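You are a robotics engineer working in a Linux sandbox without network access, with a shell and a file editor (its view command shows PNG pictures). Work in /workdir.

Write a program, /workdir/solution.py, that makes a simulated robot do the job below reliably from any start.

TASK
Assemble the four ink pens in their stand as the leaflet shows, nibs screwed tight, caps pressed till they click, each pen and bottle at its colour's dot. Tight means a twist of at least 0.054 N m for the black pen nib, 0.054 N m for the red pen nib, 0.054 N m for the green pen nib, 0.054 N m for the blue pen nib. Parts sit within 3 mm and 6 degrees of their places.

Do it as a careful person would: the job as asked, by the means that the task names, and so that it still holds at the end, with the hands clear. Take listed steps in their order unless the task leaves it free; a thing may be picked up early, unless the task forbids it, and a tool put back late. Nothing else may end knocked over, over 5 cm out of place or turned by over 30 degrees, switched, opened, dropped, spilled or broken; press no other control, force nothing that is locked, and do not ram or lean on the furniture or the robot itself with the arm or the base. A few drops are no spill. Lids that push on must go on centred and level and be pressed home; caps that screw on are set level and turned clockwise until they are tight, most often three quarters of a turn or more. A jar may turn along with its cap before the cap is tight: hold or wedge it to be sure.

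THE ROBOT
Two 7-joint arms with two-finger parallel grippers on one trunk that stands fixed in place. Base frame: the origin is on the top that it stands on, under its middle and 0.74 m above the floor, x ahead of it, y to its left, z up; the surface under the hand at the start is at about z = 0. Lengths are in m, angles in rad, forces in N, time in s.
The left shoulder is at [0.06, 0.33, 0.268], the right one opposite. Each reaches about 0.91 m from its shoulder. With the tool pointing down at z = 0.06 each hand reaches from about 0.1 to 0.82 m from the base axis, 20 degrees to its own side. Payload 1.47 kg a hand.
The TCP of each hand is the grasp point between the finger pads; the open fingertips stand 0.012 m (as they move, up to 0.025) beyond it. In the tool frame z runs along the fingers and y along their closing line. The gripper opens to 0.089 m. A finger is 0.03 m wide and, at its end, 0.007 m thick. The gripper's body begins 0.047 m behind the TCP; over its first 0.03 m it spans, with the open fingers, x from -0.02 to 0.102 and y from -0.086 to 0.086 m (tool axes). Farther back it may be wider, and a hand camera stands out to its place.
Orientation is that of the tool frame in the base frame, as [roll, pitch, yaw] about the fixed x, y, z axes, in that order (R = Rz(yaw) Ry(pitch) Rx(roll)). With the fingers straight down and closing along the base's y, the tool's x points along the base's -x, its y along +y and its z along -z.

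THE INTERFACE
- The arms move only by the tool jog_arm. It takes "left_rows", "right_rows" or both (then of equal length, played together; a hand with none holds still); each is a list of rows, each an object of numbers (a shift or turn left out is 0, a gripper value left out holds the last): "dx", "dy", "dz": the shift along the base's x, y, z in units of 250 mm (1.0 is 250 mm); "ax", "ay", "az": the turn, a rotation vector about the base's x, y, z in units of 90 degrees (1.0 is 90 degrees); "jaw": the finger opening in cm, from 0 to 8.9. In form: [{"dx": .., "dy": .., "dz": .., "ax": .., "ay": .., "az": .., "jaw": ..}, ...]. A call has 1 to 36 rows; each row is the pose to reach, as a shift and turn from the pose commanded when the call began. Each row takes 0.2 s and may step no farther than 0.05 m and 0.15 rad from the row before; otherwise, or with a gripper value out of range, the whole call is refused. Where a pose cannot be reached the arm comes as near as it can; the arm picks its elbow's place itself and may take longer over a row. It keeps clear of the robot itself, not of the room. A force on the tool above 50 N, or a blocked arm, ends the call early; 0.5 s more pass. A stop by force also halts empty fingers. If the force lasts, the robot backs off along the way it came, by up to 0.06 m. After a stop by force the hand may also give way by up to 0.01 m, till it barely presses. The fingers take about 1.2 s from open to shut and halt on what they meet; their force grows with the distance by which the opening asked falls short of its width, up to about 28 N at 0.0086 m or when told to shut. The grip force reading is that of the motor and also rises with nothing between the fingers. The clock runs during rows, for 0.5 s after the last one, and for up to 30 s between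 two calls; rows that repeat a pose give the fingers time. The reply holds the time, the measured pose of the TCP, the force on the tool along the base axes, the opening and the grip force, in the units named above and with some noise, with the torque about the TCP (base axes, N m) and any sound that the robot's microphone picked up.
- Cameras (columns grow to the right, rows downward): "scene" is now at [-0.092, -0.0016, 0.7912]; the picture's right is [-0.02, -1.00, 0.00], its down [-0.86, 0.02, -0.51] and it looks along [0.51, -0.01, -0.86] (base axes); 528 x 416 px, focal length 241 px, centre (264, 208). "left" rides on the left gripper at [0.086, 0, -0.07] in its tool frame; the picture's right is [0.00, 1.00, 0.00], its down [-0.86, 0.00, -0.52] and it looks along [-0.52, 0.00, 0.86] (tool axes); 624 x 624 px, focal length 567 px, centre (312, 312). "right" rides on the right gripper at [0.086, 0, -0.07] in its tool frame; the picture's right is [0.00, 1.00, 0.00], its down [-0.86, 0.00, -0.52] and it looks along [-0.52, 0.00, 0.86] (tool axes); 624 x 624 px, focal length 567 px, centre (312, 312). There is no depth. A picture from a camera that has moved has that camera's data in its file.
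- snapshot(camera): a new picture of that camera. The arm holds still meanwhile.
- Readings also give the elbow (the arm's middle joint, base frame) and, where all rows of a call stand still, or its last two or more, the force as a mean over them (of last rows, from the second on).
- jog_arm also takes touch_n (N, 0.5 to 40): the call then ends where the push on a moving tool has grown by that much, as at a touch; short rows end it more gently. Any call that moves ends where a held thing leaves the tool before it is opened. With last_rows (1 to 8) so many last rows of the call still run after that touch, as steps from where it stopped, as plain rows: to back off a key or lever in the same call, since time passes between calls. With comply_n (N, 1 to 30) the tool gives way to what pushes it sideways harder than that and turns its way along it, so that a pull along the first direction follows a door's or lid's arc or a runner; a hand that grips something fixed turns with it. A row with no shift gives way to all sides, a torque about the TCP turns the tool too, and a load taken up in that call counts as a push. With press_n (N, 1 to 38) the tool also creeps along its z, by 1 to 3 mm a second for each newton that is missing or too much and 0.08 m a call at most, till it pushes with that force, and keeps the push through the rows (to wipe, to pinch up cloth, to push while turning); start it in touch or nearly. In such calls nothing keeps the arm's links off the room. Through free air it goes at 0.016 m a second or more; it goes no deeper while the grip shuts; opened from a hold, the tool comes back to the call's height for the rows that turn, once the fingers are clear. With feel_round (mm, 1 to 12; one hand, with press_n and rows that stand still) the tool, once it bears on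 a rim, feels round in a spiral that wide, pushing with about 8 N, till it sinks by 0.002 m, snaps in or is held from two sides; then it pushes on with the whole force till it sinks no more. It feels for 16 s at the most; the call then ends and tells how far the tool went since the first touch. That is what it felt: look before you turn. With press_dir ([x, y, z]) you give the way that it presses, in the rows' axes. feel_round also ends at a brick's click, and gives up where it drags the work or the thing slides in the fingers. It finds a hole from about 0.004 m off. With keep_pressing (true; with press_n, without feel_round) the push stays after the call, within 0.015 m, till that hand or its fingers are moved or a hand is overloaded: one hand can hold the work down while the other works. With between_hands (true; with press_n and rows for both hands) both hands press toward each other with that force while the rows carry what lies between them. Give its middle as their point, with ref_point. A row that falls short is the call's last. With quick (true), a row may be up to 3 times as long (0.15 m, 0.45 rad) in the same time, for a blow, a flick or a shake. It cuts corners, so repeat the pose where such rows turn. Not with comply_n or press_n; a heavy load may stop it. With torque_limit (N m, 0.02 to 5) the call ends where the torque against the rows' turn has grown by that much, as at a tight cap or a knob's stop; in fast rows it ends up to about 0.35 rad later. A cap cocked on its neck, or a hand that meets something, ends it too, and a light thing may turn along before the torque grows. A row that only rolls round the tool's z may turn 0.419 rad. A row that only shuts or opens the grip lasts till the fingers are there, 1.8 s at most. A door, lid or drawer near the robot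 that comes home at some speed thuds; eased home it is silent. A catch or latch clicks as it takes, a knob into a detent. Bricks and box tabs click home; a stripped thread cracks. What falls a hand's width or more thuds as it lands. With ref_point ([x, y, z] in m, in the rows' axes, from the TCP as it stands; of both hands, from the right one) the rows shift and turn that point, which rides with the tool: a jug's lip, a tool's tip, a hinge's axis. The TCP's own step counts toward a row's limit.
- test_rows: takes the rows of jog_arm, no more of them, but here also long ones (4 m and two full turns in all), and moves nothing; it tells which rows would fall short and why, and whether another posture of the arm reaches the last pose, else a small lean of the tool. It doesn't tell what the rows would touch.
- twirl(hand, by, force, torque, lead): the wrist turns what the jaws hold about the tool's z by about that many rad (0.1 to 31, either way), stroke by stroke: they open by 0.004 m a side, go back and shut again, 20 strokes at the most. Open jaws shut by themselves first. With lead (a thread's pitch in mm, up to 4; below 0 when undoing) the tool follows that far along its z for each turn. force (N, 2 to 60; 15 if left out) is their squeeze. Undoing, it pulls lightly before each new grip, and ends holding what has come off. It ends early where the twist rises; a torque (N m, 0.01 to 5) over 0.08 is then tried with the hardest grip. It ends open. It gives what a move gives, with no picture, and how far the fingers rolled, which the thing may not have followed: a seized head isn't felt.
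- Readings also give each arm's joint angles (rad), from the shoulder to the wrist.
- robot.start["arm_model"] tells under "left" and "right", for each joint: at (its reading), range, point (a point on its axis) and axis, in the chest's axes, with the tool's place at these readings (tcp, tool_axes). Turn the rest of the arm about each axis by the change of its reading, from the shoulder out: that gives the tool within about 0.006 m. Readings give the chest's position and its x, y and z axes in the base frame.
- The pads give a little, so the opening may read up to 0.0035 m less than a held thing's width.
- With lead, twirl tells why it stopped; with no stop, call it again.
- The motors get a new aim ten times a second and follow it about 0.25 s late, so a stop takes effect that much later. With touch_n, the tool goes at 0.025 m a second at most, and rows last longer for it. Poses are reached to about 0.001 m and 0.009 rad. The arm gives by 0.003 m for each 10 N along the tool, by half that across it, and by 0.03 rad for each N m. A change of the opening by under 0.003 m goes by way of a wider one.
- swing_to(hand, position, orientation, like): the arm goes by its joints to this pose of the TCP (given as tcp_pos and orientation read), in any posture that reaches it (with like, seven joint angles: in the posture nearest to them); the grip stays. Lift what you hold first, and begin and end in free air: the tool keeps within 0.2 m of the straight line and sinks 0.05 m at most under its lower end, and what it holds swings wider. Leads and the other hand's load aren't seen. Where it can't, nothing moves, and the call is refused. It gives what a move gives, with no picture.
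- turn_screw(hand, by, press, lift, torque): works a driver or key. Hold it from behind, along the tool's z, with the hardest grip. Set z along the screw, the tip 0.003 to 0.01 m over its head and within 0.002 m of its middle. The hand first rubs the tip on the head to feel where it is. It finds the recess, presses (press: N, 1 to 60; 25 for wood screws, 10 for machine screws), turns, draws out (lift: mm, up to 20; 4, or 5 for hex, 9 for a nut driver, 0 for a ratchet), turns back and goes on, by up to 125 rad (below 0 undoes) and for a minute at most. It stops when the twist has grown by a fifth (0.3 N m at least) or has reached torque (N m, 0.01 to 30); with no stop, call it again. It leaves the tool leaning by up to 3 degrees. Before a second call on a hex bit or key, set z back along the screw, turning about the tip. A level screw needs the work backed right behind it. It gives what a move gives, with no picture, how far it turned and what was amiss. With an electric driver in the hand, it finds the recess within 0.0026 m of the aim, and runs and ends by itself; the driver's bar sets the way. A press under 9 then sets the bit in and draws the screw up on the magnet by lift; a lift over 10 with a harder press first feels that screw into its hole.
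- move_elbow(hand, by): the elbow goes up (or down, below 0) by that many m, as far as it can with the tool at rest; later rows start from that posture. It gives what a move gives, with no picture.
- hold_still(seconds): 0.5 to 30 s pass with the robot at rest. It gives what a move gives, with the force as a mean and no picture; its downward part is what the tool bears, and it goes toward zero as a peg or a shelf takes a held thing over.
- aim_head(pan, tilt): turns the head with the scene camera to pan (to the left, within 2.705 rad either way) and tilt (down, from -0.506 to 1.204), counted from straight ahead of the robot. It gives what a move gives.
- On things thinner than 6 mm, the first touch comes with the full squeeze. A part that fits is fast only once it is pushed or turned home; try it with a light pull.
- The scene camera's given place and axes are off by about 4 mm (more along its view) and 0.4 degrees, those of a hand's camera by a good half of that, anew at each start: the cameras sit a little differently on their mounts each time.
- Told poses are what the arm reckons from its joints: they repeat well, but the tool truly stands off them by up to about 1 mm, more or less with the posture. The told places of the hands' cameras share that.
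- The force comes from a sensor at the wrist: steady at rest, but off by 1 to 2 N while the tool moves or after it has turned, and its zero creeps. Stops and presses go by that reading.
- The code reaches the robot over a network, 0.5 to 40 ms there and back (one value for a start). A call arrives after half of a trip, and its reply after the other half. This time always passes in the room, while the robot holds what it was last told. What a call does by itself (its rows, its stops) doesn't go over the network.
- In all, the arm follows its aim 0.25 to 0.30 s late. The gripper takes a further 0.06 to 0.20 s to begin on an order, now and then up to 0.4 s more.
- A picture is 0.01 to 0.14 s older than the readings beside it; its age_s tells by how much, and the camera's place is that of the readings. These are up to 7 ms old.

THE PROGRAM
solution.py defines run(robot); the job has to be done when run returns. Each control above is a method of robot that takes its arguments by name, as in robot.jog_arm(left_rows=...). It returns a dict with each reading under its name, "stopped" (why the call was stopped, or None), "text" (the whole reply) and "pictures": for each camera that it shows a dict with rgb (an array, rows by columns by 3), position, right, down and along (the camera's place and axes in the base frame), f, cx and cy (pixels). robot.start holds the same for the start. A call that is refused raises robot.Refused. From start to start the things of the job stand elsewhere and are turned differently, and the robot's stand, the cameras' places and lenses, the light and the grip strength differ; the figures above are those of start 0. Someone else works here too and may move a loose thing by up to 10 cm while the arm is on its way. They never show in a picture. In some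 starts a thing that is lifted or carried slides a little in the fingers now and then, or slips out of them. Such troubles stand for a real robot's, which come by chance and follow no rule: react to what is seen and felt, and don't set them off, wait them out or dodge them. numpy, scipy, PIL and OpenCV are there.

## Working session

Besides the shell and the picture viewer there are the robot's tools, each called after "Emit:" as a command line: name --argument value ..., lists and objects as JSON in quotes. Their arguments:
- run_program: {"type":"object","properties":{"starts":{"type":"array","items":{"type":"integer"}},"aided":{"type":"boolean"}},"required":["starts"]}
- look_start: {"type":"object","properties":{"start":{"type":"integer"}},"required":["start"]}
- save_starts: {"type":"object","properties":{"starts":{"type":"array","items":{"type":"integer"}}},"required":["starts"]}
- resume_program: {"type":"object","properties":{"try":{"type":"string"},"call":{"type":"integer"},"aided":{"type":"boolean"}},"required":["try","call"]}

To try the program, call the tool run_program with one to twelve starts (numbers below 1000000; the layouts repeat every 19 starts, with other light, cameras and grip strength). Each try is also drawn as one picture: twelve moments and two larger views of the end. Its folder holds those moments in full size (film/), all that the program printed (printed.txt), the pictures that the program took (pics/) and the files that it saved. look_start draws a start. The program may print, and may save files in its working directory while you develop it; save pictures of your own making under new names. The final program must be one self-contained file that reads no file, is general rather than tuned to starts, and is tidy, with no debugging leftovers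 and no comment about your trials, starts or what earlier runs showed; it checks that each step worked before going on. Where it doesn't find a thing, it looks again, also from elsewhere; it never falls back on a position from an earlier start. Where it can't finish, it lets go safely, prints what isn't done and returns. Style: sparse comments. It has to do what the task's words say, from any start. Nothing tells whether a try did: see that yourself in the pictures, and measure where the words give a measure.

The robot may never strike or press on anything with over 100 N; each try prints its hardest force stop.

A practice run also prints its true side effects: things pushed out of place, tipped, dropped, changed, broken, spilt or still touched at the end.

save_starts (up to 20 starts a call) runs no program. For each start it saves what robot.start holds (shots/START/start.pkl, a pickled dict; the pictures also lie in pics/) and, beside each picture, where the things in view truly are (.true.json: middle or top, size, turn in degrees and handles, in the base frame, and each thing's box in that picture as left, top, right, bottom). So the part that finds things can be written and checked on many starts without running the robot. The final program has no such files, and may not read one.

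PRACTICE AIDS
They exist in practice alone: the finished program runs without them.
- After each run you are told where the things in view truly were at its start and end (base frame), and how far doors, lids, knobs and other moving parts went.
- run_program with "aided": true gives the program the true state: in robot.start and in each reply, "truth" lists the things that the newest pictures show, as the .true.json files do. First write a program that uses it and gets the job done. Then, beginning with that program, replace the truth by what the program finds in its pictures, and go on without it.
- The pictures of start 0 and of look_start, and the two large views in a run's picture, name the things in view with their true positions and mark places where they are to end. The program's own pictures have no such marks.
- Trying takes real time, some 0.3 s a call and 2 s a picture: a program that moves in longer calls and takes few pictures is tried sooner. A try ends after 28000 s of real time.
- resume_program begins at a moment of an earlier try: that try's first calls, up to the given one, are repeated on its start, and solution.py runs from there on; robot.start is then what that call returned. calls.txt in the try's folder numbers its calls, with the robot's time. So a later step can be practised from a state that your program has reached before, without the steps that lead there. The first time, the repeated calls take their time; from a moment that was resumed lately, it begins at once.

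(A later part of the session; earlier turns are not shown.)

```bash
cd /workdir && wc -l dev/src/* && cat dev/build.sh && cat dev/src/70_job.py
```

```text
  116 dev/src/00_head.py
  156 dev/src/10_shapes.py
  177 dev/src/20_picture.py
   85 dev/src/30_find.py
  176 dev/src/35_parts.py
  233 dev/src/40_arm.py
  158 dev/src/50_plan.py
  224 dev/src/55_scene.py
  183 dev/src/60_hands.py
  453 dev/src/70_job.py
 1961 total
#!/bin/bash
# build.sh [extra files...] : concatenates src and extras into solution.py
cd /workdir; cat dev/src/[0-9]*.py "$@" > solution.py; python3 -m py_compile solution.py && rm -rf __pycache__
# ---------------------------------------------------------------- the job

@dataclass(frozen=True)
class Seat:
    """Heights in mm where a part's foot enters, is caught, comes to rest and ends, and that the fingers stay above."""
    mouth: float
    caught: float
    rest: float
    home: float
    ledge: float


SEATS = {"barrel": Seat(28, 21, 6, 6, 28), "cartridge": Seat(90, 76, 28, 28, 90), "nib": Seat(104, 97, 89.4, 86, 86),
         "cap": Seat(128, 114, 87.5, 86, 86), "bottle": Seat(28, 21, 6, 6, 28)}
AIMS = np.array([0, 1.8, -1.8, 3.6, -3.6]) * MM
SEAT_VIEWS = ((1.0, 0.95, 0.2), (2.4, 0.8, 0.2))
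SHIFTS_IN_HAND = ([(0.0, 0, 0)] + [(0.08, across, 0) for across in (4, -4, 8, -8)]
                  + [(0.14, 0, pitch) for pitch in (0.15, -0.15, 0.35, -0.35, 0.55, -0.55, 0.75, -0.75)])
NIB_TORQUE = 0.1
NIB_LEAD = 1.1
CAP_FORCES = (12, 18, 26)
LEAST_THREAD = 3 * PI
ROUNDS, ATTEMPTS = 3, 5


class Job(Worker):
    def __init__(self, robot):
        super().__init__(robot)
        self.rolled = {}
        self.fastened = set()
        self.boldness = 0.0

    def seat_pose(self, key, height, yaw=0.0):
        stand = self.scene.stand
        return level(*stand([0, self.scene.places[key[1]], 0])[:2], height * MM, stand.yaw + yaw)

    def as_seated(self, key):
        seat = SEATS[key[0]]
        return Part(*key, self.seat_pose(key, seat.home if key in self.fastened else seat.rest))

    def in_seat(self, part):
        due = self.as_seated(part.key)
        aside, above = norm((part.middle - due.middle)[:2]), part.middle[2] - due.middle[2]
        return aside < 4 * MM and -6 * MM < above < 2.5 * MM and part.pose.axis[2] > 0.99

    def cheapest(self, arm, options, jaw, obstacles, count=1):
        """The best of some (cost, tool pose) options that the arm can reach from above with room for the hand."""
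        def beaten(cost):
            return len(rated) >= count and cost >= rated[count - 1][0]

        boxes, rated = hand_boxes(jaw), []
        options = [(cost + self.boldness * self.random.random(), tool) for cost, tool in options]
        for cost, tool in sorted(options, key=lambda option: option[0]):
            if beaten(cost):
                break
            if lowest(tool, BODY_BOXES) < 4 * MM or lowest(tool, boxes) < MM or clearance(tool, boxes, self.body) < 0.016:
                continue
            gap = clearance(tool, boxes, obstacles, 0.012)
            cost += 1.5 * ramp(gap, 0.012, 0) ** 2
            if gap < 1.4 * MM or beaten(cost):
                continue
            cost += self.effort(arm, tool, obstacles)
            if cost < np.inf and all(clearance(tool.shifted(UP * rise), boxes, obstacles, 0.002) > 1.4 * MM
                                     for rise in (0.015, 0.03, 0.05, 0.07, 0.1)):
                rated = sorted(rated + [(cost, tool)], key=lambda option: option[0])
        return rated[:count]

    def seatings(self, arm, held):
        """The best way to hold this part in its seat, as a list of one (cost, tool pose) or none."""
        seat, options = SEATS[held.kind], []
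        for yaw in np.radians(np.arange(0, 360, 60 if held.kind == "barrel" else 15)):
            tool = self.seat_pose(held.key, seat.rest, yaw) @ held.pose.inverse()
            short = (seat.ledge + 2) * MM - lowest(tool, finger_boxes(held.shape.width))
            cost = 0.2 * abs(wrap(yaw_and_lean(tool)[0] - arm.sense * PI / 2))
            if short < (seat.caught - seat.rest) * MM:
                options.append((cost, tool.shifted(UP * max(0, short))))
        obstacles = self.obstacles(held.key)
        beside = np.linalg.norm((obstacles - self.seat_pose(held.key, 0).p)[:, :2], axis=1) > 0.012
        return self.cheapest(arm, options, held.shape.width + JAW_MARGIN, obstacles[beside])

    def plan_pick(self, part, to_seat):
        """The arm, the grasp and the opening with which to take the part, or None."""
        floor = self.scene.floor
        grasps = list(any_grasps(part, floor) if not to_seat else
                      standing_grasps(part) if part.upright else lying_grasps(part, floor))
        for jaw in part.shape.width + np.array([1, 0.5]) * JAW_MARGIN:
            plans = []
            for rank, arm in enumerate(self.nearest_arms(part.middle)):
                for cost, tool in self.cheapest(arm, grasps, jaw, self.obstacles(part.key), 5):
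                    if not any(plan[0] < cost + rank + 0.5 for plan in plans):
                        endings = self.seatings(arm, gripped(part, tool)) if to_seat else [(0, None)]
                        plans += [(cost + rank + more, arm, tool) for more, _ in endings]
                if any(plan[0] < 1.5 for plan in plans):
                    break
            if plans:
                note(" plans", to_seat, *[(c, a.side, yaw_and_lean(t)[0], norm(yaw_and_lean(t)[1])) for c, a, t in sorted(plans, key=lambda p: p[0])[:2]], jaw)
                return *min(plans, key=lambda plan: plan[0])[1:], jaw
        return None

    def descend(self, arm, part, tool, jaw):
        """Looks at the part from above, and lowers the hand to it. Returns the part as it was seen."""
        rise = UP * (max(SAFE_HEIGHT, part.top + 0.015) - lowest(tool, hand_boxes(jaw)))
        self.go(arm, tool.shifted(rise), max(jaw, part.shape.width + JAW_MARGIN), then=tool)
        picture = arm.look()
        cut_off = np.abs(picture.project(part.pose(SKINS[part.kind])) - picture.centre).max() > picture.centre.min()
        seen = part if cut_off and part is self.examined else self.scene.confirm(part, [picture], 3 * MM)
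        if not seen:
            raise Trouble("it is no longer where it was")
        tool = seen.pose @ part.pose.inverse() @ tool
        tool = tool.turned(turn_vector(part.pose.R @ seen.pose.R.T) * [1, 1, 0], tool(PAD_MIDDLE))
        arm.move(tool.shifted(rise - 4 * MM * UP), jaw=jaw)
        arm.move(tool, 5 * MM, touch_n=4)
        if arm.pose.p[2] > tool.p[2] + 2.5 * MM:
            raise Trouble("the hand met something on its way down")
        return seen

    def pick(self, part, arm, grasp, jaw):
        seen = self.descend(arm, part, grasp, jaw)
        arm.set_jaw(0)
        note(" shut", arm.opening * 1000, (arm.pose.inverse() @ seen.pose).p * 1000, arm.read("ft_force"))
        if abs(arm.opening - part.shape.width) > 3 * MM:
            raise Trouble("the fingers did not close on it")
        arm.held = gripped(seen, arm.pose, arm.opening)
        del self.scene.parts[part.key]
        self.link.clicked.discard(part.key)
        self.fastened.discard(part.key)
        arm.move(arm.aim.shifted(UP * 0.03), 0.01)
        self.check_hold(arm)

    def nudge(self, part):
        """Pushes a lying part by one end to where there is more room round it."""
        def room(shift):
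            return min(things.query(core + shift)[0].min() - part.shape.radius, 0.025)

        obstacles, way, floor = self.obstacles(part.key), bearing(part.pose.axis), self.scene.floor
        things = cKDTree(obstacles[obstacles[:, 2] > floor(part.middle)[0] + 2 * MM])
        core = np.linspace(part.at(0), part.at(part.shape.length), 9)
        pushes = [(heading(way + end), length * heading(way + end + veer))
                  for end, length, veer in itertools.product((0, PI), (0.03, 0.05), (0, 0.55, -0.55))]
        pushes = [(along, shift) for along, shift in pushes
                  if min(room(share * shift) for share in (0.25, 0.5, 0.75, 1)) > min(room(0), 0) - MM]
        pushes.sort(key=lambda push: 0.05 * norm(push[1]) - room(push[1]) + 0.02 * self.boldness * self.random.random())
        for (along, shift), arm in itertools.product(pushes, self.nearest_arms(part.middle)):
            behind, shift = part.middle - along * (part.shape.length / 2 + 0.012), shift + along * 0.005
            options = [(2 * abs(tilt) + 40 * abs(aside), pinch(behind, way + side, tilt, 0, floor, aside))
                       for side in (PI / 2, -PI / 2) for tilt, aside in PINCHES]
            options = [(cost, tool) for cost, tool in options if all(
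                clearance(tool.shifted(share * shift), hand_boxes(0), obstacles) > 1.4 * MM for share in (0.3, 0.65, 1))]
            for _, tool in self.cheapest(arm, options, 0, obstacles):
                note(" nudge", arm.side, shift * 1000)
                self.descend(arm, part, tool, 0)
                arm.move(arm.aim.shifted(shift), 4 * MM, touch_n=5)
                arm.move(arm.aim.shifted(-4 * MM * along))
                self.scene.put(part.placed(part.pose.shifted(shift)))
                return
        raise Trouble("there is no room to get at it")

    def fetch(self, part):
        """Takes the part up, if possible so that it can go straight into its seat."""
        plan = self.plan_pick(part, to_seat=True) or self.plan_pick(part, to_seat=False)
        if not plan:
            self.nudge(part)
            raise Trouble("it had to be pushed clear first")
        self.pick(part, *plan)

    def check_hold(self, arm):
        if not arm.holds:
            raise Trouble("it slipped out of the fingers")

    def refit_held(self, arm, picture):
        """Measures how the part sits in the fingers, and tells how far its foot has moved in them."""
        def place(x, _=None):
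            return arm.pose @ start.turned([0, x[3], 0], PAD_MIDDLE).shifted(x[:3] @ ways)

        self.check_hold(arm)
        held, fits = gripped(arm.held, level(0, 0, 0), arm.opening), []
        ways = np.array([np.cross([0, 1, 0], held.pose.axis), [0, 1, 0], held.pose.axis])
        for (doubt, across, pitch), slide in itertools.product(SHIFTS_IN_HAND, (0, 5, 10, 15, 20, -5)):
            doubt += 0.03 * bool(slide)
            if any(rating > 0.95 - doubt for rating, _ in fits):
                continue
            start = held.pose.shifted(np.array([across, 0, -slide]) * MM @ ways).turned([0, pitch, 0], PAD_MIDDLE)
            spread = [(1.5 if across or pitch else 0.7) * MM, 0.8 * MM, 1.5 * MM, 0.05 if pitch else 0.012]
            x, support = fit_edges(held.shape, [picture], place, spread, (24, 10, 4, 3))
            fits.append((support - doubt, arm.pose.inverse() @ place(x)))
        rating, pose = max(fits, key=lambda fit: fit[0])
        note(" in hand", (held.placed(pose).middle - arm.held.middle) * 1000, swing(held.pose.axis, pose.axis)[1], rating, fits[0][0], len(fits))
        if rating < 0.4:
            raise Trouble("it cannot be made out in the fingers")
        arm.held = held.placed(pose)
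        return norm(pose.p - held.pose.p)

    def drift(self, picture):
        """How far the stand seems shifted from this posture."""
        stand = self.scene.stand
        x, support = fit_edges(STAND, [picture], lambda x, _: stand.shifted(x), np.array([0.6, 0.6, 0.2]) * MM,
                               (5, 3), self.scene.parts.values())
        note(" drift", x * 1000, support)
        return x * [1, 1, 0] * (support > 0.5 and norm(x) < 2 * MM)

    def line_up(self, arm):
        """Brings the held part over its seat, and returns the pose that it is to have there."""
        for _ in range(3):
            ways = self.seatings(arm, arm.held)
            if not ways:
                raise Trouble("there is no room to put it in")
            tool = ways[0][1]
            target = tool @ arm.held.pose
            self.go(arm, tool.shifted(UP * ((SEATS[arm.held.kind].mouth + 16) * MM - target.p[2])), then=tool)
            picture = arm.look()
            if self.refit_held(arm, picture) < 3 * MM:
                break
        return target.shifted(self.drift(picture))

    def insert(self, arm, aside):
        """Lowers the held part, aimed this far ahead along the camera's view, and tells whether it went in."""
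        def tool_at(height):
            return target.shifted(UP * (height * MM - target.p[2])) @ arm.held.pose.inverse()

        def foot():
            return arm.pose(arm.held.pose.p)[2] / MM

        def lower(force):
            heights = np.r_[np.arange(seat.mouth + 4, seat.mouth - 5, -1.5), np.arange(seat.mouth - 6, 0, -3)]
            arm.follow([tool_at(h) for h in heights if deepest + 1 < h < foot()] + [tool_at(deepest)], touch_n=force)
            self.check_hold(arm)
            note(" lowered", foot(), deepest, arm.read("ft_force"))

        seat, target = SEATS[arm.held.kind], self.line_up(arm)
        target = target.shifted(aside * np.cross(UP, arm.pose.R[:, 1]))
        deepest = max(seat.rest, seat.ledge + 1.5 - lowest(tool_at(0), finger_boxes(arm.opening)) / MM)
        arm.move(tool_at(seat.mouth + 7))
        self.check_hold(arm)
        lower(4)
        if deepest + 4 < foot() < seat.mouth - 1.5:
            lower(8)
        if foot() < max(seat.caught, deepest + 1.5):
            return True
        arm.move(tool_at(seat.mouth + 16), 6 * MM)
        return False

    def put_in(self, arm):
        key = arm.held.key
        if not (self.seatings(arm, arm.held) and any(self.insert(arm, aside) for aside in AIMS)):
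            self.within_reach(self.set_down, arm)
            raise Trouble("it does not go in as it was held")
        self.scene.put(self.as_seated(key))
        arm.held = None
        self.let_go(arm, self.scene.parts[key])
        self.inspect(key, [arm.look()])

    def let_go(self, arm, part):
        arm.set_jaw(part.shape.width + JAW_MARGIN)
        self.lift(arm, part.top + 0.02)

    def lift(self, arm, height):
        rise = height - lowest(arm.aim, hand_boxes(arm.opening, arm.held))
        if rise > 2 * MM:
            arm.move(arm.aim.shifted(UP * rise), 0.015)

    def seen_seated(self, key, pictures):
        seen = self.scene.confirm_seated(self.as_seated(key), pictures)
        return seen if seen and self.in_seat(seen) else None

    def inspect(self, key, pictures):
        """Checks that the part is in its seat, from the side too if these pictures leave a doubt."""
        due, seen = self.as_seated(key), self.seen_seated(key, pictures)
        if not seen:
            pictures = self.look_at(due.at(due.shape.length), SEAT_VIEWS)
            seen = self.scene.confirm_seated(due, pictures, (SEATS[key[0]].mouth + 2) * MM)
        if not seen:
            raise Trouble("it is not in its seat")
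        self.scene.put(seen)
        if not self.in_seat(seen):
            raise Trouble("it sits too high or askew")

    def reach_seated(self, key, height, jaw):
        """Lowers an upright hand over a seated part, until its fingertips are at this height on the part."""
        part = self.as_seated(key)
        for arm in sorted(self.arms, key=lambda arm: arm.parked):
            options = [(0.2 * abs(turned), tool_pose(part.at(height + fingertip(jaw)), arm.sense * PI / 2 + turned))
                       for turned in np.radians(np.arange(-180, 180, 15))]
            for _, tool in self.cheapest(arm, options, jaw, self.obstacles(key)):
                self.go(arm, tool.shifted(UP * (part.shape.length - height + 0.025)), part.shape.width + JAW_MARGIN)
                seen = self.seen_seated(key, [arm.look()])
                if not seen:
                    raise Trouble("it is not in its seat")
                tool = tool.shifted((seen.at(height) - part.at(height)) * [1, 1, 0])
                arm.set_jaw(jaw)
                arm.move(tool.shifted(UP * (part.shape.length - height + 0.012)))
                arm.move(tool, 4 * MM, touch_n=4)
                if arm.pose.p[2] > tool.p[2] + 5 * MM:
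                    raise Trouble("the hand met something on its way down")
                return arm
        raise Trouble("there is no room to get at it")

    def twirl(self, arm, angle):
        """Tells how far the fingers rolled, and why they stopped if they did."""
        reply = self.link.call("twirl", hand=arm.side, by=angle, lead=float(np.sign(angle) * NIB_LEAD),
                               torque=NIB_TORQUE if angle > 0 else 2 * NIB_TORQUE)
        arm.forget_aim()
        note(" twirl", angle, reply.get("fingers rolled"), reply["stopped"])
        return abs(float(reply.get("fingers rolled", 0))), reply["stopped"] or ""

    def screw(self, arm, key):
        """Turns the nib until the twist is reached. One that binds early is cocked, and is undone again."""
        for angle in (24, 8):
            rolled, stop = self.twirl(arm, angle)
            self.rolled[key] = self.rolled.get(key, 0.0) + rolled
            if stop:
                break
        if "twist" not in stop:
            raise Trouble("it did not screw tight")
        if self.rolled[key] < LEAST_THREAD:
            self.twirl(arm, -self.rolled.pop(key) - 1)
            raise Trouble("its thread binds")
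        self.fastened.add(key)

    def press(self, arm, key):
        """Presses on the cap with shut fingers, harder and harder until it has clicked."""
        for force in CAP_FORCES:
            arm.follow([arm.aim] * 3, press_n=force, press_dir=[0, 0, -1])
            note(" press", force, key in self.link.clicked, arm.pose.p * 1000)
            if key in self.link.clicked:
                self.fastened.add(key)
                return
        raise Trouble("it did not click")

    def fasten(self, key):
        """Screws on a nib or presses home a cap that rests loose on its pen."""
        part = self.as_seated(key)
        if part.kind == "nib":
            arm = self.reach_seated(key, GRIPS["nib"][0] * MM, part.shape.width + JAW_MARGIN)
            self.screw(arm, key)
        else:
            arm = self.reach_seated(key, part.shape.length, 0)
            self.press(arm, key)
            self.lift(arm, part.top + 0.02)
        self.let_go(arm, part)
        self.inspect(key, [arm.look()])

    def find(self, key):
        scene, due = self.scene, self.as_seated(key)
        side = 1 if key[0] in ("barrel", "cartridge") else -1
        near = scene.lost[key].middle if key in scene.lost else scene.stand([0, 0.3 * side, 0])
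        if norm((near - due.middle)[:2]) < 0.03:
            with contextlib.suppress(Trouble):
                self.inspect(key, [])
        if key not in scene.parts:
            self.search(key, near)

    def advance(self, key):
        """Does the next thing that the part needs."""
        part, carriers = self.scene.parts.get(key), [arm for arm in self.arms if arm.held]
        note("ADVANCE", key, part, len(carriers))
        if carriers:
            self.put_in(carriers[0])
        elif not part:
            self.find(key)
        elif not part.upright and part is not self.examined:
            self.examine(key)
        elif not self.in_seat(part):
            self.fetch(part)
        elif key[0] in ("nib", "cap") and key not in self.fastened:
            self.fasten(key)
        else:
            self.scene.seated.add(key)

    def recover(self, key):
        """Lifts the hand clear. Unless the part is still in the fingers, it has to be found anew."""
        for arm in self.arms:
            if arm.held:
                arm.set_jaw(0)
            if arm.held and not arm.holds:
                part, arm.held = arm.held, None
                self.scene.put(part.placed(level(*arm.pose(part.middle)[:2], 0)))
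            if not arm.parked:
                if not arm.held and arm.read("finger_force") > 2:
                    arm.set_jaw(min(arm.opening + JAW_MARGIN, WIDE_OPEN))
                self.lift(arm, 0.15)
        self.scene.lose(key)

    def set_down(self, arm):
        """Puts the held part on the nearest free spot of the table: standing if it is held so and stout, else lying."""
        held, obstacles, tool = arm.held, self.obstacles(), arm.pose
        axis = (tool @ held.pose).axis
        if axis[2] < 0.98 or held.kind == "cartridge":
            ways = [tool.turned(tool.R[:, 1] * angle, tool.p) for angle in np.arange(-2, 2, 0.02)]
            tool = min((way for way in ways if way.axis[2] < -0.45 and way.R[2, 0] > -0.6),
                       key=lambda way: abs((way @ held.pose).axis[2]))
        skin, axis = (tool @ held.pose)(SKINS[held.kind]), (tool @ held.pose).axis
        under = tool(held.middle) * [1, 1, 0] + UP * (min(lowest(tool, finger_boxes(arm.opening)), skin[:, 2].min()) - TIP_GAP)
        spots = TABLE_CELLS[::15, ::15].reshape(-1, 3)
        room = cKDTree(obstacles[:, :2]).query(spots[:, :2])[0] - norm(np.ptp(skin[:, :2], axis=0)) / 2
        handy = (np.linalg.norm((spots - arm.chain.shoulder)[:, :2], axis=1) > 0.29) & (spots[:, 0] > 0.08)
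        options = [(3 * norm(spot - under) + 0.1 * abs(yaw) - 0.3 * (yawed(yaw) @ axis) @ heading(bearing(spot - arm.chain.shoulder)),
                    tool.shifted(spot - under).turned(UP * yaw, spot))
                   for spot in spots[(room > 0.045) & handy & self.scene.on_table(spots, -0.1)]
                   if arm in self.nearest_arms(spot) for yaw in np.arange(-4, 4) * PI / 4]
        tools = [tool for _, tool in self.cheapest(arm, options, held.shape.width + JAW_MARGIN, obstacles, 8)]
        for tool in itertools.chain((tool for tool in tools if self.plan_pick(held.placed(tool @ held.pose), True)), tools):
            self.go(arm, tool.shifted(UP * SAFE_HEIGHT), then=tool)
            arm.move(tool, 4 * MM, touch_n=4)
            part, arm.held = held.placed(arm.pose @ held.pose), None
            note(" set down", part)
            self.scene.put(part)
            self.let_go(arm, part)
            return
        raise Trouble("there is no free spot to set it down on")

    def install(self, key, round_):
        """Works on the part until it is done or has given too much trouble. Ends with empty hands."""
        self.link.subject, self.barred = key, []
        for attempt in range(ATTEMPTS + 2):
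            self.boldness = 0.4 * (max(0, attempt - 1) + round_)
            try:
                while attempt < ATTEMPTS and key not in self.scene.seated:
                    self.within_reach(self.advance, key)
                for arm in self.arms:
                    if arm.held:
                        self.within_reach(self.set_down, arm)
                        self.scene.lose(key)
                return
            except Trouble as trouble:
                print(f"{key[1]} {key[0]}: {trouble}")
                note("TROUBLE", key, trouble)
                if isinstance(trouble, Missing):
                    return
                self.recover(key)
        raise Trouble(f"the {key[1]} {key[0]} cannot be put down")

    def step(self, kind):
        """Installs all parts of one kind; one that gives trouble is tried again after the others."""
        keys = sorted((key for key in ALL_PARTS if key[0] == kind), key=lambda key: -self.scene.places[key[1]])
        for round_, key in itertools.product(range(ROUNDS), keys):
            self.install(key, round_)
        return self.scene.seated.issuperset(keys)

    def work(self):
        try:
            self.find_bearings()
            all(self.step(kind) for kind in SEATS)
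            for arm in self.arms:
                self.park(arm)
        except Trouble as trouble:
            print(trouble)
        done = self.scene.seated if self.scene else ()
        missing = [f"{colour} {kind}" for kind, colour in ALL_PARTS if (kind, colour) not in done]
        print("Not done: " + ", ".join(missing) if missing else "The pens are assembled and the bottles are in place.")


def run(robot):
    Job(robot).work()
```

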